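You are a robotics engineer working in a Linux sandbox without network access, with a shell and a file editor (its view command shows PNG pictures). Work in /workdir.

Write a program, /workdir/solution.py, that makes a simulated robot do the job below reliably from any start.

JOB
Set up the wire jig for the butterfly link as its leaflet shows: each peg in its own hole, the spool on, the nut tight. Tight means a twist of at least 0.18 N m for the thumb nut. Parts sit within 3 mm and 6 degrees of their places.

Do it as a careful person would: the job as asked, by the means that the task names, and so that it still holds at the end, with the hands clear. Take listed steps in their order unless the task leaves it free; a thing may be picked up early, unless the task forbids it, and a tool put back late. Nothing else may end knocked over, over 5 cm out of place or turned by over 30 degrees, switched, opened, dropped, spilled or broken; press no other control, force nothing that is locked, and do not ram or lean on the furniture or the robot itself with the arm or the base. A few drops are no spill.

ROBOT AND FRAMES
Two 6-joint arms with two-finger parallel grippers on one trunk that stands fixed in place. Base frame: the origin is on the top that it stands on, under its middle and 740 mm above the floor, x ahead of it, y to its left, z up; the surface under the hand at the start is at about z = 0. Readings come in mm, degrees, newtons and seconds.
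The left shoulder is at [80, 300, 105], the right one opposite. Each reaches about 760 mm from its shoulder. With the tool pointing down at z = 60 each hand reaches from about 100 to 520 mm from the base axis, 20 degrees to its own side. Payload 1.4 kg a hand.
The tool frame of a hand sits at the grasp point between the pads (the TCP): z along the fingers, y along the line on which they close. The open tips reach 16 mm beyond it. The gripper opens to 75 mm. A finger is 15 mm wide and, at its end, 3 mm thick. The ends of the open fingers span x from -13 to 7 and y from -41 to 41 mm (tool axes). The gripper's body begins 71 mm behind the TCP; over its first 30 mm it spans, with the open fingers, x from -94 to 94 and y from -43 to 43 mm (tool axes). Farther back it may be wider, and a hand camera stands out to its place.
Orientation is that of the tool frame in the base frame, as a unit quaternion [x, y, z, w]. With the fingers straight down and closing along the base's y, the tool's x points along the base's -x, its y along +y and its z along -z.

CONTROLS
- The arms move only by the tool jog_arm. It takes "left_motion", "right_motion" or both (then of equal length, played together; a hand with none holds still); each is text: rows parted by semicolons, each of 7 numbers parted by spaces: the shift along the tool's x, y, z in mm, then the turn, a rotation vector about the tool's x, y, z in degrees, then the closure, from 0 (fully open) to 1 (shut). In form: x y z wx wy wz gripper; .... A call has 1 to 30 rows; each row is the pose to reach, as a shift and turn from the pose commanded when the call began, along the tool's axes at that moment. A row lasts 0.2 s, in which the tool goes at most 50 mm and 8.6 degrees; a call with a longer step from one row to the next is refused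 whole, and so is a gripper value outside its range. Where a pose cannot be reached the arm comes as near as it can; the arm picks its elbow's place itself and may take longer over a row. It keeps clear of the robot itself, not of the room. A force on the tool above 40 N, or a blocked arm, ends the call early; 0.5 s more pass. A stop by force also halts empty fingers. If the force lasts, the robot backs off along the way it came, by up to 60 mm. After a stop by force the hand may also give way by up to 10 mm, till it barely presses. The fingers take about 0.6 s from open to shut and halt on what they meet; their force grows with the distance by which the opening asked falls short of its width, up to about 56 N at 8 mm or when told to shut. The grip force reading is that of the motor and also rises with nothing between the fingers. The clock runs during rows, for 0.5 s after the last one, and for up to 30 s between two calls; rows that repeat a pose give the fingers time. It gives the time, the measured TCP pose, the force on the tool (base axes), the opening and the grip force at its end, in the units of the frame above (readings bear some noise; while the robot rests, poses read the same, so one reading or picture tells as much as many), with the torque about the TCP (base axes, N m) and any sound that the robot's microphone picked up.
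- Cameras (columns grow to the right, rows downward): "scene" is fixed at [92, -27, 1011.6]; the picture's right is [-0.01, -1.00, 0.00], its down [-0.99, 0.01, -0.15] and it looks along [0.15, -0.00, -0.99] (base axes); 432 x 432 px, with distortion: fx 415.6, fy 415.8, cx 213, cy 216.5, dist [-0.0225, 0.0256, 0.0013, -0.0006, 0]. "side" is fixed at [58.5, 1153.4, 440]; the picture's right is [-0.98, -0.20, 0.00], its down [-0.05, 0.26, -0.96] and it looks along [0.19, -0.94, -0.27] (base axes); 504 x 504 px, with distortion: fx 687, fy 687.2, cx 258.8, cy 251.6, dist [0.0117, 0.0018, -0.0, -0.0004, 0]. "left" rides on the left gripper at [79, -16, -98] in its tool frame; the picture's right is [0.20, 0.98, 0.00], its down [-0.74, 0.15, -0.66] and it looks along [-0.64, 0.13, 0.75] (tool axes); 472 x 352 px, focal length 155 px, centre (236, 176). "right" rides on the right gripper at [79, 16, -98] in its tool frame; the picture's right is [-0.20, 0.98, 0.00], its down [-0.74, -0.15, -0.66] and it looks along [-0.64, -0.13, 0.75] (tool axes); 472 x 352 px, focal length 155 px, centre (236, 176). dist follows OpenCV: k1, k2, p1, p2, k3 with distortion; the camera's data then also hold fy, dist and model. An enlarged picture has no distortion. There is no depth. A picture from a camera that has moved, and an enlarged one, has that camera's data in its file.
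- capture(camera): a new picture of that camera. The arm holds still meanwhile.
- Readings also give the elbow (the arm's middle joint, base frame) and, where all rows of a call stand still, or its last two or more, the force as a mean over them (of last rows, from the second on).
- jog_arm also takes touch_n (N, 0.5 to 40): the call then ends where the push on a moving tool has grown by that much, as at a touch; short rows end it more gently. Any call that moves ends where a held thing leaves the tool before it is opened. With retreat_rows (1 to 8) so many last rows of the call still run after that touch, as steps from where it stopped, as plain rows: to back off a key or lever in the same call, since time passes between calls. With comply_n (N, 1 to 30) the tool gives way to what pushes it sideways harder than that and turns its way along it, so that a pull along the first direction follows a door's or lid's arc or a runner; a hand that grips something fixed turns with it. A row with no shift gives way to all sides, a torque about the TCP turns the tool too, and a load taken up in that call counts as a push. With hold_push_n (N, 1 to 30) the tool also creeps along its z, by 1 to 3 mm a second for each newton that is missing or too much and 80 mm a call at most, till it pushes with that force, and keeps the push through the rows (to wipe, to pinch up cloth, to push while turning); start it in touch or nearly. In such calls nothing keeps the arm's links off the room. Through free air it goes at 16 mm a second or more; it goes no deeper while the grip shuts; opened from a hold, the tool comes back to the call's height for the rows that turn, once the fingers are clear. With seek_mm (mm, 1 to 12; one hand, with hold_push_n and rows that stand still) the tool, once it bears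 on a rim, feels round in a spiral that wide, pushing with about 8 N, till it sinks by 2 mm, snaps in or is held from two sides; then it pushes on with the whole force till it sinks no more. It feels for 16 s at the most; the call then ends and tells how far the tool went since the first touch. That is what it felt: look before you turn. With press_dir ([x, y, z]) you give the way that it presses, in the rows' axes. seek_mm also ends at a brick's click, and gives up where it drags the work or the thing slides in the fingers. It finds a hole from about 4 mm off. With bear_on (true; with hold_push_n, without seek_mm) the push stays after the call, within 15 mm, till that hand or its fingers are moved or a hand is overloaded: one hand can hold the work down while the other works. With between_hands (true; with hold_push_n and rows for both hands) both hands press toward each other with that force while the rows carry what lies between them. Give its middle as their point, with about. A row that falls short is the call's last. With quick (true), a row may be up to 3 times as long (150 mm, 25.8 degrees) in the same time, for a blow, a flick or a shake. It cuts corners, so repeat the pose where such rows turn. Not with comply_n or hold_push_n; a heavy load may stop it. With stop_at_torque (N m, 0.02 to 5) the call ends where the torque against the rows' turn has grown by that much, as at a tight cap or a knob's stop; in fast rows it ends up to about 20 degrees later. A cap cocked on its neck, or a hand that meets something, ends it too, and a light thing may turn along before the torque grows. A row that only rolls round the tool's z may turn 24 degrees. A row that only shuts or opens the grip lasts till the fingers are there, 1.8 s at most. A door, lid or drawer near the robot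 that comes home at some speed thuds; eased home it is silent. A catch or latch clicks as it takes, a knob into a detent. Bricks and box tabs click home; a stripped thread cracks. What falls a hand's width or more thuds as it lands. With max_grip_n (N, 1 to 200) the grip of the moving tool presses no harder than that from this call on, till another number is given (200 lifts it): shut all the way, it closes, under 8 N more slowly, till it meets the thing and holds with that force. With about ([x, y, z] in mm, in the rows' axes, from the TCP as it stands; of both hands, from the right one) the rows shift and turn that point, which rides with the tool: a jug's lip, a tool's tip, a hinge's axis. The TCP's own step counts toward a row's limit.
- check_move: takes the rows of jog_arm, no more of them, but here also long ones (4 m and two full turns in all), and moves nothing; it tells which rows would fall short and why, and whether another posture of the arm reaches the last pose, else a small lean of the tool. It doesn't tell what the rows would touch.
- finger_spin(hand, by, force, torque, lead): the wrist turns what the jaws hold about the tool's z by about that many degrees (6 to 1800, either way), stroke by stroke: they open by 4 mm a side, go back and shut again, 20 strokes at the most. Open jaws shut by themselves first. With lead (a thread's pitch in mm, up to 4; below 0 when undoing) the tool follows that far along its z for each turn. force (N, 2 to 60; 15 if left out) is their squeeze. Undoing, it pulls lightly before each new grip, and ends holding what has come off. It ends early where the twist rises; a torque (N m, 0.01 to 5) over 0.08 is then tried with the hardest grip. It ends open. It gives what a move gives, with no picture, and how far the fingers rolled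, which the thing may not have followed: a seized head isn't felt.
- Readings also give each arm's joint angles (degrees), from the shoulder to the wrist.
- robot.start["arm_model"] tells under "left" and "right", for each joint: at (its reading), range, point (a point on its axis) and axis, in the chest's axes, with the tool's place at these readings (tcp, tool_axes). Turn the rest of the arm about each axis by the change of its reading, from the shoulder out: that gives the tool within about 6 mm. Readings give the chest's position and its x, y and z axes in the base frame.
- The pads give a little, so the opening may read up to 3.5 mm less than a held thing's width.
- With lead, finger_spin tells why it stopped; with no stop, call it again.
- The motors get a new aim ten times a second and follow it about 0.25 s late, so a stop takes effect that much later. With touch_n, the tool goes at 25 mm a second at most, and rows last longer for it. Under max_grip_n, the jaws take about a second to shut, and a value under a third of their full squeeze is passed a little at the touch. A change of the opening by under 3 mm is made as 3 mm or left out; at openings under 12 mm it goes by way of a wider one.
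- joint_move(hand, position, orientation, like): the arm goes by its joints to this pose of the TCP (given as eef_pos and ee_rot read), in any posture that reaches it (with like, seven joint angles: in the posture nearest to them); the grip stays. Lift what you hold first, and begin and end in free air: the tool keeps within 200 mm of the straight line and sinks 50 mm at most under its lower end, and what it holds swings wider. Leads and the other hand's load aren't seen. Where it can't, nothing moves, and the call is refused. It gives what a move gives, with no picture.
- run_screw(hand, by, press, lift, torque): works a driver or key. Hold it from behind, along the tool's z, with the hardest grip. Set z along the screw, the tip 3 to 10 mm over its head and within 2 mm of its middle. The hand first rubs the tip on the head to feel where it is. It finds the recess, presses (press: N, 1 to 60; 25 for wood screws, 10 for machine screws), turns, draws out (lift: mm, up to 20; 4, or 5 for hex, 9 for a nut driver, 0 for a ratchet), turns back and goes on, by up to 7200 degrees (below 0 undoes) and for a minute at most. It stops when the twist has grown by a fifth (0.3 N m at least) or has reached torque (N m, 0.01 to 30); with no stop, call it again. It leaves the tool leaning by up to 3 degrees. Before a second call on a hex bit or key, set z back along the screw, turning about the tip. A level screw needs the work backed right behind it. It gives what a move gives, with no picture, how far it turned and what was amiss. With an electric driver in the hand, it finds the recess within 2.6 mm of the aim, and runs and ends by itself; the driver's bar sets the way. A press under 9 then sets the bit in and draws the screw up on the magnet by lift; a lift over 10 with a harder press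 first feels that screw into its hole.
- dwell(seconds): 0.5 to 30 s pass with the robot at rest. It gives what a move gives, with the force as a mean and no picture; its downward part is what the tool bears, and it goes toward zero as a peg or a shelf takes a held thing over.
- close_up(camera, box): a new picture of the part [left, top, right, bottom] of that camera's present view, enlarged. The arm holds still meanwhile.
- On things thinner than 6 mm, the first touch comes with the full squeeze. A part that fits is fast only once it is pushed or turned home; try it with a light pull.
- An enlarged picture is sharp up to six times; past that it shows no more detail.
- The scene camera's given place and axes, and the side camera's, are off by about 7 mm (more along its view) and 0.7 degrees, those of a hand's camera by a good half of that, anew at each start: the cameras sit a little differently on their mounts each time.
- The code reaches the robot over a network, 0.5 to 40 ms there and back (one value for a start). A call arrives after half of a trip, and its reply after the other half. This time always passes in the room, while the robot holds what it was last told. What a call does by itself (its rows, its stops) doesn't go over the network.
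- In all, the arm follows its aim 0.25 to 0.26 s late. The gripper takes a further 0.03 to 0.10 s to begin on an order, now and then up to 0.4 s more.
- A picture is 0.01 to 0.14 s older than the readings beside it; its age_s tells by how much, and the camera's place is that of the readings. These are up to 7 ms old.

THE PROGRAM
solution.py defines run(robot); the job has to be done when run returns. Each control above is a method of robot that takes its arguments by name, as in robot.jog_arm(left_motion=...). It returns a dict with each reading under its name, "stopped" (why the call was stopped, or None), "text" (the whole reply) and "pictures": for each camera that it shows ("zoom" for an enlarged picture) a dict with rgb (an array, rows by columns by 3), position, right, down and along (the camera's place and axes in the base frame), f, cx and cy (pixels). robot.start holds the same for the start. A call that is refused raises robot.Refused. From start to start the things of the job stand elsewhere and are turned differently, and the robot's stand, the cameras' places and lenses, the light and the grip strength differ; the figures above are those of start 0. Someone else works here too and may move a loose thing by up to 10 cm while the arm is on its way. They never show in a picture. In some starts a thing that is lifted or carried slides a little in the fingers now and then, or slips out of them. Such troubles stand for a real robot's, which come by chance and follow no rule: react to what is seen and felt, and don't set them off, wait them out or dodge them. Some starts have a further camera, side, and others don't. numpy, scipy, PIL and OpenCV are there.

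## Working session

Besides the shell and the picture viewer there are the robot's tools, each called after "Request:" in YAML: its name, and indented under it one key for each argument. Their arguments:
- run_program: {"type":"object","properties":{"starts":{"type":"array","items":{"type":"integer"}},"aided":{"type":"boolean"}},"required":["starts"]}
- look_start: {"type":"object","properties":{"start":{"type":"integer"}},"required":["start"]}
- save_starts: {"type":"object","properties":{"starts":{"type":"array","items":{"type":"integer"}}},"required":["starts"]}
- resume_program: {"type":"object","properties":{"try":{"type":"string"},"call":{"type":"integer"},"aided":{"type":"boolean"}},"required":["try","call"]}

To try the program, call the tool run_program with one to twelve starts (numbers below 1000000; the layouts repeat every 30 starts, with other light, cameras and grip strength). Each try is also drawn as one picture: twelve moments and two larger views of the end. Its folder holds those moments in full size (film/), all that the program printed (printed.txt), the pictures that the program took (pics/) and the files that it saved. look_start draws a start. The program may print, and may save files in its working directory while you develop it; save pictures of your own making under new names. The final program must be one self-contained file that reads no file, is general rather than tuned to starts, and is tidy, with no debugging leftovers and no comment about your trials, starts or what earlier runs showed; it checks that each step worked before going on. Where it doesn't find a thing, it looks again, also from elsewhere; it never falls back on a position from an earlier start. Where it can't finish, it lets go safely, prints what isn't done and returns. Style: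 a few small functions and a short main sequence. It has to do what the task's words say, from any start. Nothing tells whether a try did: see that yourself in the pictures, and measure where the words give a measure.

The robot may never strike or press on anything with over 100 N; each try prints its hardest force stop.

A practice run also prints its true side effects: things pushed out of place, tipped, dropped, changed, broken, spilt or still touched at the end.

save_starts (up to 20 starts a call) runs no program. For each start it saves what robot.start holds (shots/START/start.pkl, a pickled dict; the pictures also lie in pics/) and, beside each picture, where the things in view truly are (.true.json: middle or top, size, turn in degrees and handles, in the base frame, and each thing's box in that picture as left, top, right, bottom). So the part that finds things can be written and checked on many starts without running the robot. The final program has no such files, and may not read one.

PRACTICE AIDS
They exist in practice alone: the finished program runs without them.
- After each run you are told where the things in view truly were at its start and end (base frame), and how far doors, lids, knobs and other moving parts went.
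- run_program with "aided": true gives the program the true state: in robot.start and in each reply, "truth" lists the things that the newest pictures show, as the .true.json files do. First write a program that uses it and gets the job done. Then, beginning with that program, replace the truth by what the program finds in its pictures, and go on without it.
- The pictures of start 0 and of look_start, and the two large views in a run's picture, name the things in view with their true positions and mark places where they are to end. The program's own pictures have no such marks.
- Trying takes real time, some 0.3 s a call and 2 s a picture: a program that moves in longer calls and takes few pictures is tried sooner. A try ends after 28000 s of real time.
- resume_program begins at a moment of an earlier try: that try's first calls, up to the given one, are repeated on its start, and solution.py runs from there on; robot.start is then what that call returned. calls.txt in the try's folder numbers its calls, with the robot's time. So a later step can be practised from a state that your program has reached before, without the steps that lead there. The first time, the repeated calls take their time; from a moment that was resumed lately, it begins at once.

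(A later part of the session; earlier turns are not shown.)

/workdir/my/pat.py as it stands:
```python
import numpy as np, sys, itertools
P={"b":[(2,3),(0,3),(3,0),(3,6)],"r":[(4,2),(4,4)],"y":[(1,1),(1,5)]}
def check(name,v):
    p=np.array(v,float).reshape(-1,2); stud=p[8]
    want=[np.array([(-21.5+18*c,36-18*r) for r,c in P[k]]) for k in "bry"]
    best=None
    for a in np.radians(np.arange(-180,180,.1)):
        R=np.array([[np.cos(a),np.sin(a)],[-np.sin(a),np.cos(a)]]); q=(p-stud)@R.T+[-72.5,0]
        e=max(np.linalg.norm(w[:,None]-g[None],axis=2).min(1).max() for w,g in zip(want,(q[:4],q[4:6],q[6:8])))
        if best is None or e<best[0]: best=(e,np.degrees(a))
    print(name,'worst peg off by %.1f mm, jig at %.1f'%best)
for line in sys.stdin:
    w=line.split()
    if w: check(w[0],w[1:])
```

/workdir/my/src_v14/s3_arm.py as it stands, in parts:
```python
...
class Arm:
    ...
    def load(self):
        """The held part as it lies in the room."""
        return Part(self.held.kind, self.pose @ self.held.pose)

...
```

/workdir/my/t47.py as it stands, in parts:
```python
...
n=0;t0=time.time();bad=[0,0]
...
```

View /workdir/runs/061_start5026/film.png

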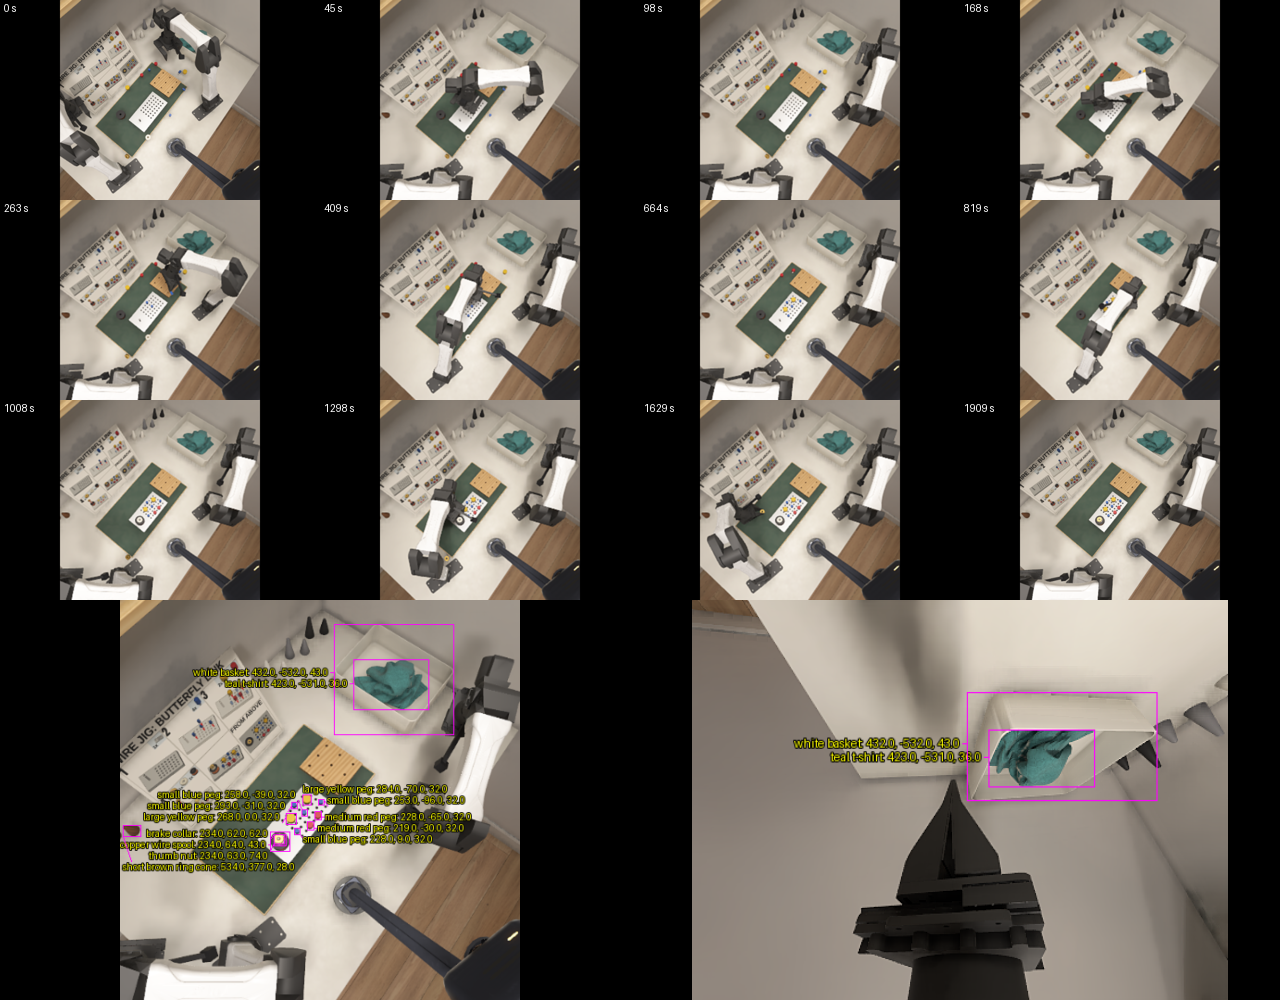

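Request:
run_program:
  starts: [5030,5031,5032,5033,5034,5035,5036,5037,5038,5039]

```text
start 5030: the program ran to its end; ended at 1000 s after 715 calls; force stops 0; side effects: none; picture: runs/062_start5030/film.png
truly, at the start (base frame, mm): small blue peg middle [281.0, -267.0, 15.0], turned 178.0 degrees; small blue peg middle [157.0, -151.0, 15.0], turned 106.0 degrees; small blue peg middle [469.0, 42.0, 25.0], turned -94.0 degrees; small blue peg middle [231.0, 21.0, 25.0], turned 179.0 degrees; medium red peg middle [490.0, -24.0, 25.0], turned -179.0 degrees; medium red peg middle [411.0, -289.0, 15.0], turned 17.0 degrees; large yellow peg middle [164.0, -233.0, 15.0], turned 117.0 degrees; large yellow peg middle [393.0, -206.0, 25.0], turned 162.0 degrees; copper wire spool middle [453.0, 122.0, 25.0], turned -138.0 degrees; brake collar middle [418.0, 244.0, 15.0], turned 161.0 degrees; thumb nut middle [293.0, 248.0, 17.0], turned -140.0 degrees; short white ring cone middle [601.0, -436.0, 28.0], turned -101.0 degrees; green project board middle [364.0, -8.0, 13.0], turned -101.0 degrees; tall white ring cone middle [639.0, -398.0, 40.0], turned -101.0 degrees; teal t-shirt middle [256.0, -539.0, 36.0], its own corners (two of the hem, then the upper outer ends) [[245.0, -618.0, 5.0], [251.0, -545.0, 5.0], [362.0, -510.0, 5.0], [170.0, -578.0, 5.0]], the middle of its top edge [295.0, -461.0, 9.0], 20% lying open; white basket middle [265.0, -544.0, 43.0], turned -11.0 degrees
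truly, at the end (base frame, mm): small blue peg middle [282.0, -72.0, 32.0], turned 147.0 degrees; small blue peg middle [310.0, -23.0, 32.0], turned 105.0 degrees; small blue peg middle [303.0, 33.0, 32.0], turned -109.0 degrees; small blue peg middle [346.0, -30.0, 32.0], turned -150.0 degrees; medium red peg middle [272.0, -34.0, 32.0], turned -88.0 degrees; medium red peg middle [279.0, 2.0, 32.0], turned 60.0 degrees; large yellow peg middle [335.0, 9.0, 32.0], turned 87.0 degrees; large yellow peg middle [321.0, -62.0, 32.0], turned -131.0 degrees; copper wire spool middle [331.0, 81.0, 43.0], turned 118.0 degrees; brake collar middle [331.0, 80.0, 62.0], turned 158.0 degrees; thumb nut middle [331.0, 80.0, 74.0], turned -148.0 degrees; teal t-shirt middle [256.0, -539.0, 36.0], its own corners (two of the hem, then the upper outer ends) [[245.0, -618.0, 5.0], [251.0, -545.0, 5.0], [362.0, -510.0, 5.0], [170.0, -578.0, 5.0]], the middle of its top edge [295.0, -461.0, 9.0], 20% lying open; white basket middle [265.0, -544.0, 43.0], turned -11.0 degrees

start 5031: the program ran to its end; ended at 1184 s after 832 calls; force stops 0; side effects: none; picture: runs/062_start5031/film.png
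truly, at the start (base frame, mm): small blue peg middle [165.0, 73.0, 15.0], turned -128.0 degrees; small blue peg middle [250.0, -196.0, 15.0], turned -51.0 degrees; small blue peg middle [452.0, -105.0, 25.0], turned -115.0 degrees; small blue peg middle [154.0, -44.0, 15.0], turned -27.0 degrees; medium red peg middle [366.0, -13.0, 25.0], turned 175.0 degrees; medium red peg middle [365.0, -241.0, 10.0], turned -2.0 degrees; large yellow peg middle [183.0, -155.0, 23.0], turned 79.0 degrees; large yellow peg middle [404.0, -42.0, 25.0], turned -135.0 degrees; copper wire spool middle [430.0, 272.0, 25.0], turned -13.0 degrees; brake collar middle [315.0, 240.0, 15.0], turned 56.0 degrees; thumb nut middle [220.0, 263.0, 17.0], turned 140.0 degrees; short white ring cone middle [601.0, -343.0, 28.0], turned -97.0 degrees; teal t-shirt middle [264.0, -468.0, 36.0], its own corners (two of the hem, then the upper outer ends) [[258.0, -548.0, 5.0], [259.0, -475.0, 5.0], [368.0, -432.0, 5.0], [181.0, -513.0, 5.0]], the middle of its top edge [297.0, -388.0, 9.0], 20% lying open; white basket middle [273.0, -473.0, 43.0], turned -7.0 degrees; wire jig middle [287.0, 82.0, 46.0], turned -97.0 degrees; tall white ring cone middle [637.0, -302.0, 40.0], turned -97.0 degrees
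truly, at the end (base frame, mm): small blue peg middle [283.0, 50.0, 32.0], turned -113.0 degrees; small blue peg middle [258.0, -1.0, 32.0], turned -80.0 degrees; small blue peg middle [272.0, 106.0, 32.0], turned -85.0 degrees; small blue peg middle [319.0, 46.0, 32.0], turned 1.0 degrees; medium red peg middle [250.0, 73.0, 32.0], turned -124.0 degrees; medium red peg middle [245.0, 37.0, 32.0], turned 37.0 degrees; large yellow peg middle [296.0, 12.0, 32.0], turned -30.0 degrees; large yellow peg middle [306.0, 84.0, 32.0], turned -122.0 degrees; copper wire spool middle [296.0, 154.0, 43.0], turned -13.0 degrees; brake collar middle [297.0, 154.0, 62.0], turned 54.0 degrees; thumb nut middle [297.0, 155.0, 74.0], turned 116.0 degrees; teal t-shirt middle [264.0, -468.0, 36.0], its own corners (two of the hem, then the upper outer ends) [[258.0, -548.0, 5.0], [259.0, -475.0, 5.0], [368.0, -432.0, 5.0], [181.0, -513.0, 5.0]], the middle of its top edge [297.0, -388.0, 9.0], 20% lying open; white basket middle [273.0, -473.0, 43.0], turned -7.0 degrees; wire jig middle [287.0, 83.0, 46.0], turned -97.0 degrees
Trying again: stopped in row 6 (right hand): the held thing left the tool; the commanded pose is now the measured one.

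start 5032: the program ran to its end; ended at 1172 s after 823 calls; force stops 0; side effects: none; picture: runs/062_start5032/film.png
truly, at the start (base frame, mm): small blue peg middle [205.0, 89.0, 15.0], turned 163.0 degrees; small blue peg middle [236.0, -140.0, 25.0], turned 31.0 degrees; small blue peg middle [468.0, -72.0, 25.0], turned 68.0 degrees; small blue peg middle [166.0, -131.0, 15.0], turned -66.0 degrees; medium red peg middle [421.0, -133.0, 25.0], turned -88.0 degrees; medium red peg middle [407.0, -247.0, 25.0], turned 108.0 degrees; large yellow peg middle [248.0, -252.0, 15.0], turned 118.0 degrees; large yellow peg middle [477.0, -30.0, 25.0], turned 119.0 degrees; copper wire spool middle [444.0, 171.0, 25.0], turned 69.0 degrees; brake collar middle [250.0, 176.0, 15.0], turned -48.0 degrees; thumb nut middle [300.0, 304.0, 7.0], turned 81.0 degrees; short white ring cone middle [622.0, -400.0, 28.0], turned -97.0 degrees; teal t-shirt middle [283.0, -524.0, 36.0], its own corners (two of the hem, then the upper outer ends) [[277.0, -603.0, 5.0], [279.0, -530.0, 5.0], [387.0, -488.0, 5.0], [200.0, -568.0, 5.0]], the middle of its top edge [317.0, -443.0, 9.0], 20% lying open; white basket middle [292.0, -528.0, 43.0], turned -7.0 degrees; tall white ring cone middle [657.0, -359.0, 40.0], turned -97.0 degrees; wire jig middle [309.0, 27.0, 46.0], turned -97.0 degrees
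truly, at the end (base frame, mm): small blue peg middle [305.0, -5.0, 32.0], turned -34.0 degrees; small blue peg middle [280.0, -56.0, 32.0], turned 98.0 degrees; small blue peg middle [295.0, 51.0, 32.0], turned 81.0 degrees; small blue peg middle [341.0, -10.0, 32.0], turned -172.0 degrees; medium red peg middle [267.0, -18.0, 32.0], turned 1.0 degrees; medium red peg middle [272.0, 18.0, 32.0], turned -116.0 degrees; large yellow peg middle [328.0, 28.0, 32.0], turned 87.0 degrees; large yellow peg middle [318.0, -43.0, 32.0], turned 135.0 degrees; copper wire spool middle [319.0, 99.0, 43.0], turned 120.0 degrees; brake collar middle [319.0, 98.0, 62.0], turned 26.0 degrees; thumb nut middle [319.0, 99.0, 74.0], turned 22.0 degrees; teal t-shirt middle [283.0, -524.0, 36.0], its own corners (two of the hem, then the upper outer ends) [[277.0, -603.0, 5.0], [279.0, -530.0, 5.0], [387.0, -488.0, 5.0], [200.0, -568.0, 5.0]], the middle of its top edge [317.0, -443.0, 9.0], 20% lying open; white basket middle [292.0, -528.0, 43.0], turned -7.0 degrees
Trying again: stopped in row 5 (left hand): the held thing left the tool; the commanded pose is now the measured one.
Trying again: stopped in row 5 (left hand): the held thing left the tool; the commanded pose is now the measured one.

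start 5033: the program ran to its end; ended at 1199 s after 855 calls; force stops 0; side effects: none; picture: runs/062_start5033/film.png
truly, at the start (base frame, mm): small blue peg middle [116.0, -23.0, 15.0], turned -125.0 degrees; small blue peg middle [149.0, -79.0, 25.0], turned -34.0 degrees; small blue peg middle [361.0, -57.0, 25.0], turned 88.0 degrees; small blue peg middle [205.0, -237.0, 15.0], turned 72.0 degrees; medium red peg middle [310.0, 163.0, 25.0], turned 171.0 degrees; medium red peg middle [354.0, -202.0, 15.0], turned -3.0 degrees; large yellow peg middle [142.0, -240.0, 15.0], turned 1.0 degrees; large yellow peg middle [413.0, 12.0, 25.0], turned -178.0 degrees; copper wire spool middle [398.0, 244.0, 25.0], turned 152.0 degrees; brake collar middle [254.0, 228.0, 15.0], turned 158.0 degrees; thumb nut middle [160.0, 222.0, 17.0], turned 132.0 degrees; short white ring cone middle [585.0, -312.0, 28.0], turned -91.0 degrees; teal t-shirt middle [262.0, -473.0, 36.0], its own corners (two of the hem, then the upper outer ends) [[265.0, -552.0, 5.0], [259.0, -480.0, 5.0], [362.0, -426.0, 5.0], [184.0, -526.0, 5.0]], the middle of its top edge [287.0, -389.0, 9.0], 20% lying open; short brown ring cone middle [598.0, 378.0, 28.0], turned -91.0 degrees; tall white ring cone middle [616.0, -268.0, 40.0], turned -91.0 degrees; white basket middle [272.0, -476.0, 43.0], turned -1.0 degrees
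truly, at the end (base frame, mm): small blue peg middle [226.0, 45.0, 32.0], turned -112.0 degrees; small blue peg middle [262.0, 44.0, 32.0], turned -64.0 degrees; small blue peg middle [209.0, 99.0, 32.0], turned 118.0 degrees; small blue peg middle [207.0, -9.0, 32.0], turned 102.0 degrees; medium red peg middle [191.0, 64.0, 32.0], turned 65.0 degrees; medium red peg middle [190.0, 28.0, 32.0], turned 149.0 degrees; large yellow peg middle [245.0, 81.0, 32.0], turned -43.0 degrees; large yellow peg middle [243.0, 9.0, 32.0], turned -82.0 degrees; copper wire spool middle [228.0, 150.0, 43.0], turned 168.0 degrees; brake collar middle [228.0, 150.0, 62.0], turned -172.0 degrees; thumb nut middle [228.0, 150.0, 74.0], turned -1.0 degrees; teal t-shirt middle [262.0, -473.0, 36.0], its own corners (two of the hem, then the upper outer ends) [[265.0, -552.0, 5.0], [259.0, -480.0, 5.0], [362.0, -426.0, 5.0], [184.0, -526.0, 5.0]], the middle of its top edge [287.0, -389.0, 9.0], 20% lying open; white basket middle [272.0, -476.0, 43.0], turned -1.0 degrees; wire jig middle [227.0, 78.0, 46.0], turned -91.0 degrees
Trying again: the yellow peg is not where it was.
Trying again: stopped in row 4 (left hand): the held thing left the tool; the commanded pose is now the measured one.

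start 5034: the program ran to its end; ended at 1096 s after 800 calls; force stops 0; side effects: none; picture: runs/062_start5034/film.png
truly, at the start (base frame, mm): small blue peg middle [188.0, -116.0, 25.0], turned 54.0 degrees; small blue peg middle [218.0, -182.0, 25.0], turned 8.0 degrees; small blue peg middle [373.0, 61.0, 25.0], turned 36.0 degrees; small blue peg middle [187.0, -266.0, 25.0], turned 53.0 degrees; medium red peg middle [387.0, -210.0, 25.0], turned -4.0 degrees; medium red peg middle [397.0, -400.0, 10.0], turned -19.0 degrees; large yellow peg middle [203.0, -345.0, 15.0], turned 32.0 degrees; large yellow peg middle [393.0, -292.0, 25.0], turned 42.0 degrees; copper wire spool middle [366.0, 154.0, 25.0], turned -178.0 degrees; brake collar middle [290.0, 184.0, 15.0], turned -175.0 degrees; thumb nut middle [179.0, 120.0, 7.0], turned -56.0 degrees; green project board middle [330.0, -66.0, 13.0], turned -96.0 degrees; short white ring cone middle [603.0, -472.0, 28.0], turned -96.0 degrees; tall white ring cone middle [638.0, -431.0, 40.0], turned -96.0 degrees; wire jig middle [282.0, -53.0, 46.0], turned -96.0 degrees; wire jig leaflet middle [600.0, -77.0, 133.0], turned -95.0 degrees
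truly, at the end (base frame, mm): small blue peg middle [279.0, -85.0, 32.0], turned 45.0 degrees; small blue peg middle [267.0, -29.0, 32.0], turned 53.0 degrees; small blue peg middle [254.0, -136.0, 32.0], turned 20.0 degrees; small blue peg middle [315.0, -89.0, 32.0], turned 114.0 degrees; medium red peg middle [245.0, -63.0, 32.0], turned 72.0 degrees; medium red peg middle [241.0, -98.0, 32.0], turned 23.0 degrees; large yellow peg middle [292.0, -123.0, 32.0], turned 107.0 degrees; large yellow peg middle [301.0, -51.0, 32.0], turned 56.0 degrees; copper wire spool middle [291.0, 20.0, 43.0], turned -178.0 degrees; brake collar middle [291.0, 20.0, 62.0], turned -145.0 degrees; thumb nut middle [291.0, 20.0, 74.0], turned -6.0 degrees; teal t-shirt middle [268.0, -604.0, 36.0], its own corners (two of the hem, then the upper outer ends) [[264.0, -683.0, 5.0], [264.0, -611.0, 5.0], [371.0, -566.0, 5.0], [186.0, -650.0, 5.0]], the middle of its top edge [300.0, -523.0, 9.0], 20% lying open; white basket middle [277.0, -608.0, 43.0], turned -6.0 degrees; green project board middle [330.0, -66.0, 13.0], turned -96.0 degrees

start 5035: the program ran to its end; ended at 1049 s after 787 calls; force stops 0; side effects: none; picture: runs/062_start5035/film.png
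truly, at the start (base frame, mm): small blue peg middle [185.0, -91.0, 15.0], turned 10.0 degrees; small blue peg middle [328.0, -166.0, 15.0], turned 16.0 degrees; small blue peg middle [444.0, -80.0, 25.0], turned 10.0 degrees; small blue peg middle [213.0, 98.0, 15.0], turned -74.0 degrees; medium red peg middle [455.0, -33.0, 25.0], turned 174.0 degrees; medium red peg middle [359.0, -134.0, 29.0], turned -101.0 degrees; large yellow peg middle [245.0, -164.0, 15.0], turned -101.0 degrees; large yellow peg middle [429.0, -132.0, 25.0], turned -174.0 degrees; copper wire spool middle [488.0, 154.0, 25.0], turned 163.0 degrees; brake collar middle [483.0, 351.0, 13.0], turned -37.0 degrees; thumb nut middle [345.0, 395.0, 7.0], turned 53.0 degrees; teal t-shirt middle [267.0, -428.0, 36.0], its own corners (two of the hem, then the upper outer ends) [[257.0, -506.0, 5.0], [262.0, -434.0, 5.0], [373.0, -398.0, 5.0], [181.0, -467.0, 5.0]], the middle of its top edge [306.0, -350.0, 9.0], 20% lying open; wire jig middle [327.0, 120.0, 46.0], turned -101.0 degrees; white basket middle [276.0, -432.0, 43.0], turned -11.0 degrees; short white ring cone middle [612.0, -324.0, 28.0], turned -101.0 degrees; short grey ring cone middle [591.0, -432.0, 28.0], turned -101.0 degrees
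truly, at the end (base frame, mm): small blue peg middle [356.0, 82.0, 32.0], turned -22.0 degrees; small blue peg middle [293.0, 40.0, 32.0], turned 1.0 degrees; small blue peg middle [314.0, 145.0, 32.0], turned 40.0 degrees; small blue peg middle [321.0, 89.0, 32.0], turned -78.0 degrees; medium red peg middle [289.0, 113.0, 32.0], turned -139.0 degrees; medium red peg middle [282.0, 78.0, 32.0], turned -25.0 degrees; large yellow peg middle [346.0, 121.0, 32.0], turned -75.0 degrees; large yellow peg middle [332.0, 50.0, 32.0], turned -160.0 degrees; copper wire spool middle [342.0, 192.0, 43.0], turned 43.0 degrees; brake collar middle [341.0, 192.0, 62.0], turned -124.0 degrees; thumb nut middle [341.0, 192.0, 74.0], turned -30.0 degrees; teal t-shirt middle [267.0, -428.0, 36.0], its own corners (two of the hem, then the upper outer ends) [[257.0, -506.0, 5.0], [262.0, -434.0, 5.0], [373.0, -398.0, 5.0], [181.0, -467.0, 5.0]], the middle of its top edge [306.0, -350.0, 9.0], 20% lying open; white basket middle [276.0, -432.0, 43.0], turned -11.0 degrees; wire jig middle [327.0, 121.0, 46.0], turned -101.0 degrees

start 5036: the program ran to its end; ended at 1194 s after 845 calls; force stops 0; side effects: none; picture: runs/062_start5036/film.png
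truly, at the start (base frame, mm): small blue peg middle [405.0, -363.0, 15.0], turned 141.0 degrees; small blue peg middle [159.0, -89.0, 7.0], turned 67.0 degrees; small blue peg middle [425.0, -18.0, 25.0], turned 93.0 degrees; small blue peg middle [185.0, -137.0, 15.0], turned -38.0 degrees; medium red peg middle [460.0, -99.0, 25.0], turned 69.0 degrees; medium red peg middle [458.0, -337.0, 15.0], turned -120.0 degrees; large yellow peg middle [293.0, -406.0, 13.0], turned -48.0 degrees; large yellow peg middle [469.0, -146.0, 25.0], turned 95.0 degrees; copper wire spool middle [382.0, 81.0, 25.0], turned -44.0 degrees; brake collar middle [227.0, 134.0, 15.0], turned -136.0 degrees; thumb nut middle [143.0, 113.0, 17.0], turned 52.0 degrees; short brown ring cone middle [563.0, 291.0, 28.0], turned -76.0 degrees; short beige ring cone middle [536.0, 398.0, 28.0], turned -76.0 degrees; tall brown ring cone middle [581.0, 342.0, 40.0], turned -76.0 degrees; green project board middle [333.0, -91.0, 13.0], turned -76.0 degrees; wire jig middle [282.0, -95.0, 46.0], turned -76.0 degrees
truly, at the end (base frame, mm): small blue peg middle [326.0, -118.0, 32.0], turned -128.0 degrees; small blue peg middle [286.0, -184.0, 32.0], turned -176.0 degrees; small blue peg middle [260.0, -78.0, 32.0], turned 109.0 degrees; small blue peg middle [290.0, -126.0, 32.0], turned -37.0 degrees; medium red peg middle [251.0, -118.0, 32.0], turned 160.0 degrees; medium red peg middle [260.0, -153.0, 32.0], turned 151.0 degrees; large yellow peg middle [317.0, -157.0, 32.0], turned 109.0 degrees; large yellow peg middle [299.0, -87.0, 32.0], turned 125.0 degrees; copper wire spool middle [266.0, -25.0, 43.0], turned 30.0 degrees; brake collar middle [265.0, -25.0, 62.0], turned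 95.0 degrees; thumb nut middle [265.0, -25.0, 74.0], turned 119.0 degrees; green project board middle [333.0, -90.0, 13.0], turned -76.0 degrees; wire jig middle [283.0, -95.0, 46.0], turned -76.0 degrees; teal t-shirt middle [459.0, -618.0, 36.0], its own corners (two of the hem, then the upper outer ends) [[482.0, -693.0, 5.0], [457.0, -625.0, 5.0], [543.0, -546.0, 5.0], [397.0, -689.0, 5.0]], the middle of its top edge [461.0, -531.0, 9.0], 20% lying open; white basket middle [469.0, -618.0, 43.0], turned 14.0 degrees; short beige ring cone middle [536.0, 398.0, 28.0], turned -76.0 degrees

start 5037: the program ran to its end; ended at 1285 s after 935 calls; force stops 0; side effects: none; picture: runs/062_start5037/film.png
truly, at the start (base frame, mm): small blue peg middle [166.0, 57.0, 15.0], turned 171.0 degrees; small blue peg middle [228.0, -12.0, 25.0], turned 66.0 degrees; small blue peg middle [437.0, 103.0, 25.0], turned 142.0 degrees; small blue peg middle [218.0, 52.0, 25.0], turned 125.0 degrees; medium red peg middle [400.0, 173.0, 25.0], turned -159.0 degrees; medium red peg middle [365.0, -106.0, 10.0], turned -13.0 degrees; large yellow peg middle [232.0, -121.0, 15.0], turned -110.0 degrees; large yellow peg middle [472.0, -11.0, 25.0], turned -137.0 degrees; copper wire spool middle [452.0, 244.0, 25.0], turned 154.0 degrees; brake collar middle [429.0, 407.0, 15.0], turned 75.0 degrees; thumb nut middle [205.0, 394.0, 7.0], turned 6.0 degrees; teal t-shirt middle [342.0, -365.0, 36.0], its own corners (two of the hem, then the upper outer ends) [[345.0, -444.0, 5.0], [339.0, -372.0, 5.0], [442.0, -318.0, 5.0], [264.0, -418.0, 5.0]], the middle of its top edge [367.0, -281.0, 9.0], 20% lying open; white basket middle [352.0, -368.0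, 43.0], turned -1.0 degrees; wire jig middle [307.0, 185.0, 46.0], turned -91.0 degrees; green project board middle [357.0, 177.0, 13.0], turned -91.0 degrees; wire jig leaflet middle [628.0, 181.0, 133.0], turned -92.0 degrees
truly, at the end (base frame, mm): small blue peg middle [306.0, 153.0, 32.0], turned -159.0 degrees; small blue peg middle [290.0, 207.0, 32.0], turned 100.0 degrees; small blue peg middle [287.0, 99.0, 32.0], turned 126.0 degrees; small blue peg middle [342.0, 152.0, 32.0], turned 163.0 degrees; medium red peg middle [271.0, 172.0, 32.0], turned -89.0 degrees; medium red peg middle [270.0, 136.0, 32.0], turned -64.0 degrees; large yellow peg middle [325.0, 189.0, 32.0], turned -80.0 degrees; large yellow peg middle [323.0, 117.0, 32.0], turned -107.0 degrees; copper wire spool middle [308.0, 258.0, 43.0], turned 64.0 degrees; brake collar middle [309.0, 258.0, 62.0], turned 13.0 degrees; thumb nut middle [309.0, 258.0, 74.0], turned 2.0 degrees; teal t-shirt middle [342.0, -365.0, 36.0], its own corners (two of the hem, then the upper outer ends) [[345.0, -444.0, 5.0], [339.0, -372.0, 5.0], [442.0, -318.0, 5.0], [264.0, -418.0, 5.0]], the middle of its top edge [367.0, -281.0, 9.0], 20% lying open; white basket middle [352.0, -368.0, 43.0], turned -1.0 degrees; wire jig middle [307.0, 185.0, 46.0], turned -91.0 degrees; green project board middle [357.0, 177.0, 13.0], turned -91.0 degrees
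Trying again: the nut is not where it was.

start 5038: the program ran to its end; ended at 1556 s after 1097 calls; force stops 0; side effects: none; picture: runs/062_start5038/film.png
truly, at the start (base frame, mm): small blue peg middle [297.0, -312.0, 15.0], turned -117.0 degrees; small blue peg middle [194.0, -161.0, 25.0], turned 159.0 degrees; small blue peg middle [410.0, 89.0, 25.0], turned 107.0 degrees; small blue peg middle [293.0, -273.0, 7.0], turned -139.0 degrees; medium red peg middle [402.0, -4.0, 25.0], turned 93.0 degrees; medium red peg middle [377.0, -247.0, 20.0], turned -97.0 degrees; large yellow peg middle [172.0, -223.0, 25.0], turned 117.0 degrees; large yellow peg middle [403.0, -208.0, 25.0], turned -45.0 degrees; copper wire spool middle [426.0, 212.0, 25.0], turned 149.0 degrees; brake collar middle [336.0, 294.0, 5.0], turned 169.0 degrees; thumb nut middle [200.0, 215.0, 11.0], turned 88.0 degrees; short white ring cone middle [593.0, -400.0, 28.0], turned -97.0 degrees; tall white ring cone middle [628.0, -359.0, 40.0], turned -97.0 degrees; teal t-shirt middle [256.0, -528.0, 36.0], its own corners (two of the hem, then the upper outer ends) [[251.0, -607.0, 5.0], [251.0, -534.0, 5.0], [359.0, -491.0, 5.0], [173.0, -573.0, 5.0]], the middle of its top edge [288.0, -447.0, 9.0], 20% lying open; white basket middle [264.0, -532.0, 43.0], turned -7.0 degrees; short brown ring cone middle [675.0, 285.0, 28.0], turned -97.0 degrees
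truly, at the end (base frame, mm): small blue peg middle [248.0, -60.0, 32.0], turned 64.0 degrees; small blue peg middle [273.0, -9.0, 32.0], turned -115.0 degrees; small blue peg middle [308.0, -14.0, 32.0], turned 93.0 degrees; small blue peg middle [261.0, 47.0, 32.0], turned 125.0 degrees; medium red peg middle [239.0, 13.0, 32.0], turned 62.0 degrees; medium red peg middle [235.0, -22.0, 32.0], turned -23.0 degrees; large yellow peg middle [295.0, 24.0, 32.0], turned 166.0 degrees; large yellow peg middle [286.0, -47.0, 32.0], turned -23.0 degrees; copper wire spool middle [285.0, 95.0, 43.0], turned -136.0 degrees; brake collar middle [286.0, 95.0, 62.0], turned -115.0 degrees; thumb nut middle [286.0, 95.0, 74.0], turned -163.0 degrees; teal t-shirt middle [256.0, -528.0, 36.0], its own corners (two of the hem, then the upper outer ends) [[251.0, -607.0, 5.0], [251.0, -534.0, 5.0], [359.0, -491.0, 5.0], [173.0, -573.0, 5.0]], the middle of its top edge [288.0, -447.0, 9.0], 20% lying open; white basket middle [264.0, -532.0, 43.0], turned -7.0 degrees; green project board middle [325.0, 9.0, 13.0], turned -97.0 degrees
Trying again: stopped in row 4 (right hand): the held thing left the tool; the commanded pose is now the measured one.
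Trying again: the blue peg is not where it was.
Trying again: stopped in row 6 (left hand): the held thing left the tool; the commanded pose is now the measured one.

start 5039: the program ran to its end; ended at 1318 s after 1038 calls; force stops 0; side effects: none; picture: runs/062_start5039/film.png
truly, at the start (base frame, mm): small blue peg middle [199.0, -35.0, 25.0], turned -163.0 degrees; small blue peg middle [176.0, 0.0, 15.0], turned 33.0 degrees; small blue peg middle [430.0, -127.0, 25.0], turned 41.0 degrees; small blue peg middle [233.0, -146.0, 25.0], turned 118.0 degrees; medium red peg middle [457.0, -70.0, 25.0], turned -11.0 degrees; medium red peg middle [384.0, -175.0, 29.0], turned -82.0 degrees; large yellow peg middle [280.0, -277.0, 15.0], turned -90.0 degrees; large yellow peg middle [421.0, 1.0, 25.0], turned -12.0 degrees; copper wire spool middle [362.0, 108.0, 25.0], turned -171.0 degrees; brake collar middle [247.0, 320.0, 9.0], turned 150.0 degrees; thumb nut middle [137.0, 203.0, 7.0], turned -49.0 degrees; teal t-shirt middle [393.0, -483.0, 36.0], its own corners (two of the hem, then the upper outer ends) [[409.0, -561.0, 5.0], [391.0, -491.0, 5.0], [484.0, -421.0, 5.0], [325.0, -548.0, 5.0]], the middle of its top edge [404.0, -397.0, 9.0], 20% lying open; white basket middle [403.0, -485.0, 43.0], turned 8.0 degrees; short brown ring cone middle [590.0, 410.0, 28.0], turned -82.0 degrees; wire jig leaflet middle [579.0, 121.0, 133.0], turned -84.0 degrees; wire jig middle [271.0, 54.0, 46.0], turned -82.0 degrees
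truly, at the end (base frame, mm): small blue peg middle [276.0, 23.0, 32.0], turned -148.0 degrees; small blue peg middle [312.0, 28.0, 32.0], turned 51.0 degrees; small blue peg middle [251.0, 74.0, 32.0], turned 86.0 degrees; small blue peg middle [266.0, -33.0, 32.0], turned 135.0 degrees; medium red peg middle [243.0, 0.0, 32.0], turned 18.0 degrees; medium red peg middle [238.0, 36.0, 32.0], turned 52.0 degrees; large yellow peg middle [298.0, -11.0, 32.0], turned -58.0 degrees; large yellow peg middle [289.0, 61.0, 32.0], turned -27.0 degrees; copper wire spool middle [262.0, 126.0, 43.0], turned -145.0 degrees; brake collar middle [262.0, 126.0, 62.0], turned 106.0 degrees; thumb nut middle [262.0, 127.0, 74.0], turned -86.0 degrees; teal t-shirt middle [393.0, -483.0, 36.0], its own corners (two of the hem, then the upper outer ends) [[409.0, -561.0, 5.0], [391.0, -491.0, 5.0], [484.0, -421.0, 5.0], [325.0, -548.0, 5.0]], the middle of its top edge [404.0, -397.0, 9.0], 20% lying open; white basket middle [403.0, -485.0, 43.0], turned 8.0 degrees; wire jig middle [271.0, 55.0, 46.0], turned -82.0 degrees
Trying again: the collar is not in its place.
Trying again: no collar is to be seen.
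```

```bash
cd /workdir && python3 my/pat.py <<'E'
5030 282 -72 310 -23 303 33 346 -30 272 -34 279 2 335 9 321 -62 331 81
5031 283 50 258 -1 272 106 319 46 250 73 245 37 296 12 306 84 296 154
5032 305 -5 280 -56 295 51 341 -10 267 -18 272 18 328 28 318 -43 319 99
5033 226 45 262 44 209 99 207 -9 191 64 190 28 245 81 243 9 228 150
5034 279 -85 267 -29 254 -136 315 -89 245 -63 241 -98 292 -123 301 -51 291 20
5035 356 82 293 40 314 145 321 89 289 113 282 78 346 121 332 50 342 192
5036 326 -118 286 -184 260 -78 290 -126 251 -118 260 -153 317 -157 299 -87 266 -25
5037 306 153 290 207 287 99 342 152 271 172 270 136 325 189 323 117 308 258
5038 248 -60 273 -9 308 -14 261 47 239 13 235 -22 295 24 286 -47 285 95
5039 276 23 312 28 251 74 266 -33 243 0 238 36 298 -11 289 61 262 126
E
ls runs/062_start5039/pics | grep png | wc -l; ls runs/062_start5039/pics | grep png | tail -3; python3 - <<'E'
import glob,json
out=[]
for f in sorted(glob.glob('/workdir/runs/062_start5039/pics/*.json')):
    d=json.load(open(f)); out.append((f.split('/')[-1][:-5],[round(x) for x in d['position']]))
print(' '.join(n.split('_')[0]+('S' if p[2]>900 else '') for n,p in out[120:]))
E
```

```text
5030 worst peg off by 1.5 mm, jig at -101.0
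5031 worst peg off by 1.0 mm, jig at -97.1
5032 worst peg off by 0.6 mm, jig at -97.5
5033 worst peg off by 0.6 mm, jig at -91.0
5034 worst peg off by 0.9 mm, jig at -96.8
5035 worst peg off by 1.0 mm, jig at -101.4
5036 worst peg off by 1.2 mm, jig at -76.5
5037 worst peg off by 0.8 mm, jig at -90.9
5038 worst peg off by 0.9 mm, jig at -96.8
5039 worst peg off by 1.1 mm, jig at -82.2
384
989_zoom.png
997_zoom.png
998_zoom.png
355 361 366 376 377 381 382 389 393 398 401 403 407 414 418 422 427 439 446 451 461 462 465 466 476 479 484 492 494 501 506 510 521 522 526 527 535 538 548 551 555 559 564 574 575 578 579 588 591 600 604 608 615 620 638 639 642 643 649 653 661 665 669 673 677 691 692 695 696 701S 702S 703S 704S 705S 706S 707S 708S 709S 710S 711S 712S 713S 714S 715S 716S 717S 723S 724S 725S 726S 727S 728S 729S 730S 731S 732S 733S 734S 740 741 742S 743S 744S 745S 746S 747S 748S 749S 750S 751S 752S 755 756 757 758 760 761 762 763 764 767 768 769 770 774 775 776 777 778 779 781 782 783 784 786 787 788 789 790 792 793 794 795 798 799 800 801 804 805 806 807 808 809 810 811 813 814 815 816 817 818 820 821 822 823 831 833 834 835 838 839 840 841 842 843 844 845 847 848 849 850 851 852 853 861 862 863 864 872 873 874 875 876 878 879 880 881 883 884 885 886 887 889 890 891 892 896 897 898 899 900 903 904 905 906 908 909 910 911 913 914 915 916 917 921S 922S 923S 924S 925S 926S 927S 928S 929S 930S 931S 932S 933S 934S 935S 936S 937S 942S 943S 944S 945S 946S 947S 948S 949S 950S 951S 952S 953S 960 961 964 969 975 977 980 984 989 997 998
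```

```bash
cd /workdir && python3 - <<'E'
import cv2,numpy as np,glob
d='/workdir/runs/062_start5039/pics/'
ims=[]
for i in (673,692,696,701,741,961,998,1038):
    im=cv2.resize(cv2.imread(d+f'{i}_zoom.png'),(330,330),interpolation=cv2.INTER_AREA);cv2.putText(im,str(i),(3,14),0,.5,(255,0,255));ims.append(im)
cv2.imwrite('/workdir/my/a.png',np.vstack([np.hstack(ims[:4]),np.hstack(ims[4:])]))
E
```

```text
[ WARN:0@0.048] global loadsave.cpp:275 findDecoder imread_('/workdir/runs/062_start5039/pics/1038_zoom.png'): can't open/read file: check file path/integrity
Traceback (most recent call last):
  File "<stdin>", line 5, in <module>
cv2.error: OpenCV(4.12.0) /io/opencv/modules/imgproc/src/resize.cpp:4208: error: (-215:Assertion failed) !ssize.empty() in function 'resize'
```

View /workdir/my/a.png

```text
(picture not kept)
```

```bash
cd /workdir && python3 - <<'E'
import cv2,numpy as np,glob
d='/workdir/runs/062_start5039/pics/'
last=max(int(f.split('/')[-1].split('_')[0]) for f in glob.glob(d+'*_zoom.png'))
ims=[]
for i in (673,692,696,701,741,961,998,last):
    im=cv2.resize(cv2.imread(d+f'{i}_zoom.png'),(330,330),interpolation=cv2.INTER_AREA);cv2.putText(im,str(i),(3,14),0,.5,(255,0,255));ims.append(im)
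cv2.imwrite('/workdir/my/b.png',np.vstack([np.hstack(ims[:4]),np.hstack(ims[4:])]))
E
```

```text
(no output)
```

View /workdir/my/b.png

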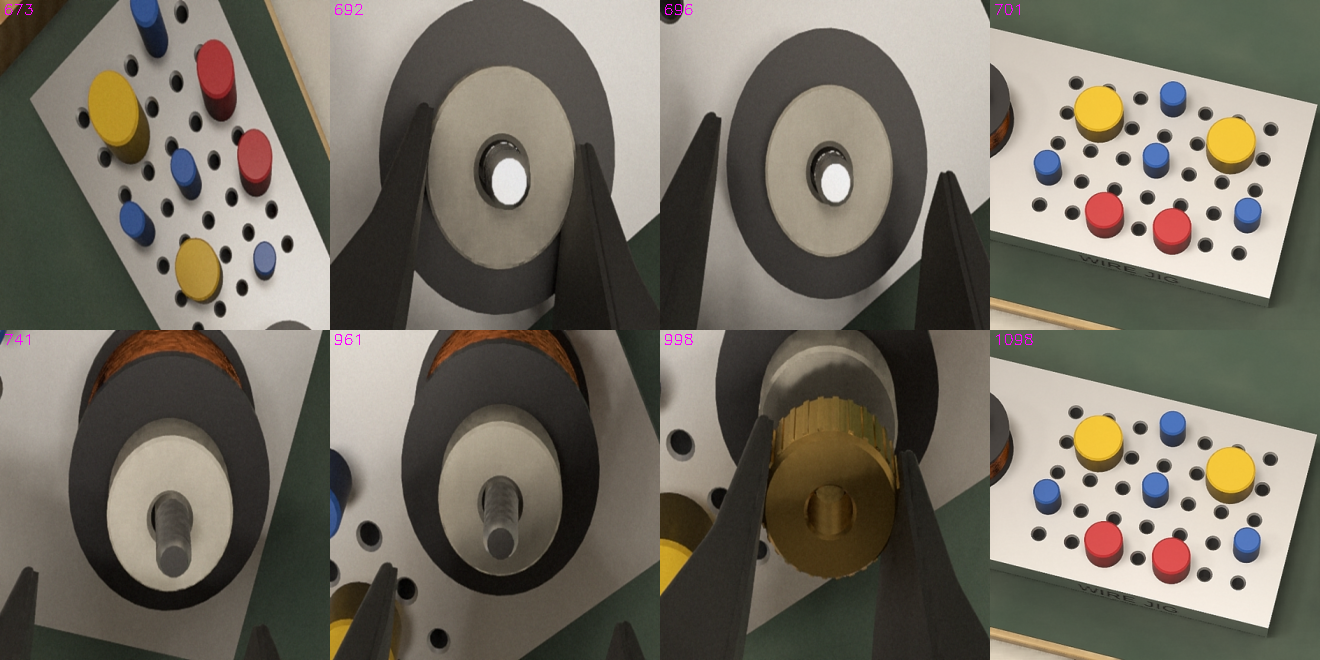

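```bash
cd /workdir && cat runs/062_start5039/pics/740_zoom.json; echo; ls runs/062_start5039/pics | head -8; sed -n 1,150p src/s2_view.py | grep -v '#dbg'
```

```text
{"position": [185.7, 96.1, 212.9], "right": [-0.2703, 0.9623, -0.0278], "down": [0.7105, 0.2189, 0.6688], "along": [0.6496, 0.1611, -0.743], "f": 409.8, "cx": 509.1, "cy": 398.7, "age_s": 0.109}
000_left.json
000_left.png
000_right.json
000_right.png
000_scene.json
000_scene.png
000_side.json
000_side.png
# ---------------------------------------------------------------- pictures

class View:
    """An enlarged picture and the pose from which it was taken."""

    def __init__(self, picture, pose, arm=None):
        self.rgb, self.pose, self.arm = picture["rgb"].astype(np.float32), pose, arm
        self.f, self.middle = picture["f"], np.array([picture["cx"], picture["cy"]]) - .5
        if arm:
            self.reading, self.joints, self.opening = camera_pose(picture) @ inv(arm.mount), arm.joints, arm.opening

    @property
    def eye(self):
        return self.pose[:3, 3]

    def project(self, local):
        return self.middle + self.f * local[..., :2] / np.maximum(local[..., 2:], 1.)

    def pixels(self, points):
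        return self.project((points - self.eye) @ self.pose[:3, :3])

    def rays(self, pixels):
        flat = (np.asarray(pixels, float) - self.middle) / self.f
        return unit(np.concatenate([flat, np.ones_like(flat[..., :1])], -1) @ self.pose[:3, :3].T)

    def contains(self, pixels, border=0.):
        return ((pixels >= border) & (pixels <= np.array(self.rgb.shape[1::-1]) - 1 - border)).all(-1)

    def shows(self, points):
        """Which points lie in the picture and not behind a finger of the hand that took it."""
        shown = self.contains(self.pixels(points), 3)
        if self.arm:
            points, eye = apply(self.arm.lens @ inv(self.pose), points), self.arm.lens[:3, 3]
            x, y, z = (points[:, None] + (eye - points)[:, None] * np.linspace(0, .7, 45)[:, None]).T
            depth = np.abs(y) - self.opening / 2
            shown &= ~((z < TIP + 1) & (x < 8) & (x > finger_back(z) - 1) & (depth > -.4) & (depth < 6.5 - .2 * z)).any(0)
        return shown

    def smooth(self):
        return cv2.GaussianBlur(self.rgb, (0, 0), .9)

    def facing(self, centre, radius, scale):
        """The view turned straight at the centre and cut to the radius, scale pixels to the mm."""
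        view, half = copy.copy(self), int(radius * scale)
        view.pose, view.f = frame_along(centre - self.eye, self.eye), scale * norm(centre - self.eye)
        view.middle = np.array([half, half], float)
        grid = np.stack(np.meshgrid(*[np.arange(2 * half + 1)] * 2), -1)
        view.rgb = sample(cv2.GaussianBlur(self.rgb, (0, 0), .35 * self.f / view.f), self.pixels(self.eye + 100 * view.rays(grid)))
        return view

    def from_above(self, low, high, z, scale):
        """The picture as a map of the level z, scale pixels to the mm, and where it is covered."""
        xs, ys = np.meshgrid(np.arange(low[0], high[0], 1 / scale), np.arange(low[1], high[1], 1 / scale))
        pixels = self.pixels(np.stack([xs, ys, np.full_like(xs, z)], -1))
        return sample(self.rgb, pixels), self.contains(pixels)


def sample(image, pixels):
    grid = pixels.astype(np.float32).reshape(len(pixels), -1, 2)
    values = cv2.remap(image, grid, None, cv2.INTER_LINEAR, borderMode=cv2.BORDER_REPLICATE)
    return values.reshape(pixels.shape[:-1] + image.shape[2:])


def close_up(cell, camera, pose, centre, radius):
    """An enlarged picture of the ball about the centre, by a camera at that pose."""
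    whole = View(cell.robot.start["pictures"][camera], pose)
    corners = whole.pixels(centre + radius * directions(45, 180))
    size = np.array(whole.rgb.shape[1::-1])
    half = size / 2 * np.clip((np.ptp(corners, axis=0) / size).max(), 1 / 6, 1)
    middle = np.clip((corners.min(0) + corners.max(0)) / 2, half, size - half)
    box = [int(round(value)) for value in (*(middle - half), *(middle + half))]
    return cell.call("close_up", camera=camera, box=box)["pictures"]["zoom"]


def look(cell, arm, centre, radius):
    """A view of a place in the room from a hand's camera or, with no arm, from the scene camera."""
    if arm is None:
        return View(close_up(cell, "scene", cell.scene_pose, centre, radius), cell.scene_pose)
    picture = close_up(cell, arm.name, arm.pose @ arm.lens, centre, radius)
    return View(picture, arm.local @ arm.corrected(camera_pose(picture) @ inv(arm.mount), arm.joints) @ arm.lens, arm)


def look_at_hand(arm, centre, radius):
    """A view in the tool frame."""
    return View(close_up(arm.cell, arm.name, arm.lens, np.array(centre), radius), arm.lens, arm)


# ---------------------------------------------------------------- finding the jig

def dark_spots(view, low, high, scale=3):
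    """Middles of the round dark spots, as large as the jig's holes, at the level of its plate."""
    level = PLATE_TOP - 1
    image, covered = view.from_above(low, high, level, scale)
    grey = cv2.GaussianBlur(image.mean(2), (0, 0), .4 * scale)
    ground = cv2.morphologyEx(grey, cv2.MORPH_CLOSE, cv2.getStructuringElement(cv2.MORPH_ELLIPSE, (11 * scale,) * 2))
    dark = 1 - grey / (ground + 3)
    response = cv2.GaussianBlur(np.clip(dark - .25, 0, .3), (0, 0), 2 * scale)
    covered = ndimage.minimum_filter(covered, 11 * scale, mode="constant")
    peaks = (response == ndimage.maximum_filter(response, 8 * scale)) & (response > .07) & covered
    spots, reach = [], 5 * scale
    for row, col in np.argwhere(peaks):
        patch = np.clip(dark[row - reach:row + reach + 1, col - reach:col + reach + 1] - .65 * dark[row, col], 0, .1)
        if patch.any() and not patch[[0, -1]].any() and not patch[:, [0, -1]].any():
            spots.append([*(low + (ndimage.center_of_mass(patch)[::-1] + np.array([col, row]) - reach) / scale), level])
    return np.array(spots).reshape(-1, 3)


def match_grid(spots, max_shift):
    """Pair the spots with the jig's holes by growing the grid from a seed; gives both lists of indices."""
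    best, grid = (0, [], []), HOLES[:, :2]
    if len(spots) < 8:
        return best[1:]
    tree = cKDTree(spots[:, :2])
    crowded = np.argsort(tree.query(spots[:, :2], 8)[0].sum(1))
    for seed, hole in itertools.product(spots[crowded[:3], :2], grid):
        if norm(seed - hole) > max_shift:
            continue
        placed = grid + seed - hole
        for reach, tolerance in ((27, 5), (45, 3), (200, 3), (200, 2)):
            gaps, nearest = tree.query(placed)
            good = (gaps < tolerance) & (norm(grid - hole, axis=1) < reach)
            warp = cv2.findHomography(grid[good], spots[nearest[good], :2])[0] if good.sum() >= 5 else None
            if warp is None:
                break
            placed = cv2.perspectiveTransform(grid[None], warp)[0]
        else:
            best = max(best, (good.sum() - .01 * norm(seed - hole), np.flatnonzero(good), nearest[good]), key=lambda m: m[0])
    return best[1:]


def match_near(spots, max_shift, parts):
    """Pair the spots with empty holes nearby, by the shift on which most of them agree; a smaller shift is likelier."""
    offsets = spots - HOLES[:, None] + UP
    empty = np.array([[all(part.distance(hole + UP) > 0 for part in parts)] for hole in HOLES])
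    holes, chosen = np.nonzero((norm(offsets, axis=2) < max_shift) & empty)
    votes = offsets[holes, chosen]
    agreeing = max(norm(votes[:, None] - votes, axis=2) < 2.5, key=lambda same: same.sum() - .15 * norm(votes[same].mean(0)), default=[])
    return holes[agreeing], chosen[agreeing]


def resect(view, points, pixels, spread):
    """The view's pose that best explains the pixels, given how far off it may be (mm, degrees)."""
    spread = np.repeat(spread, 3)

    def errors(step):
        seen = view.project(apply(inv(view.pose @ screw(step)), points))
        return np.r_[(seen - pixels).ravel() / .35, step / spread]

    return view.pose @ screw(least_squares(errors, np.zeros(6), loss="soft_l1").x)
```

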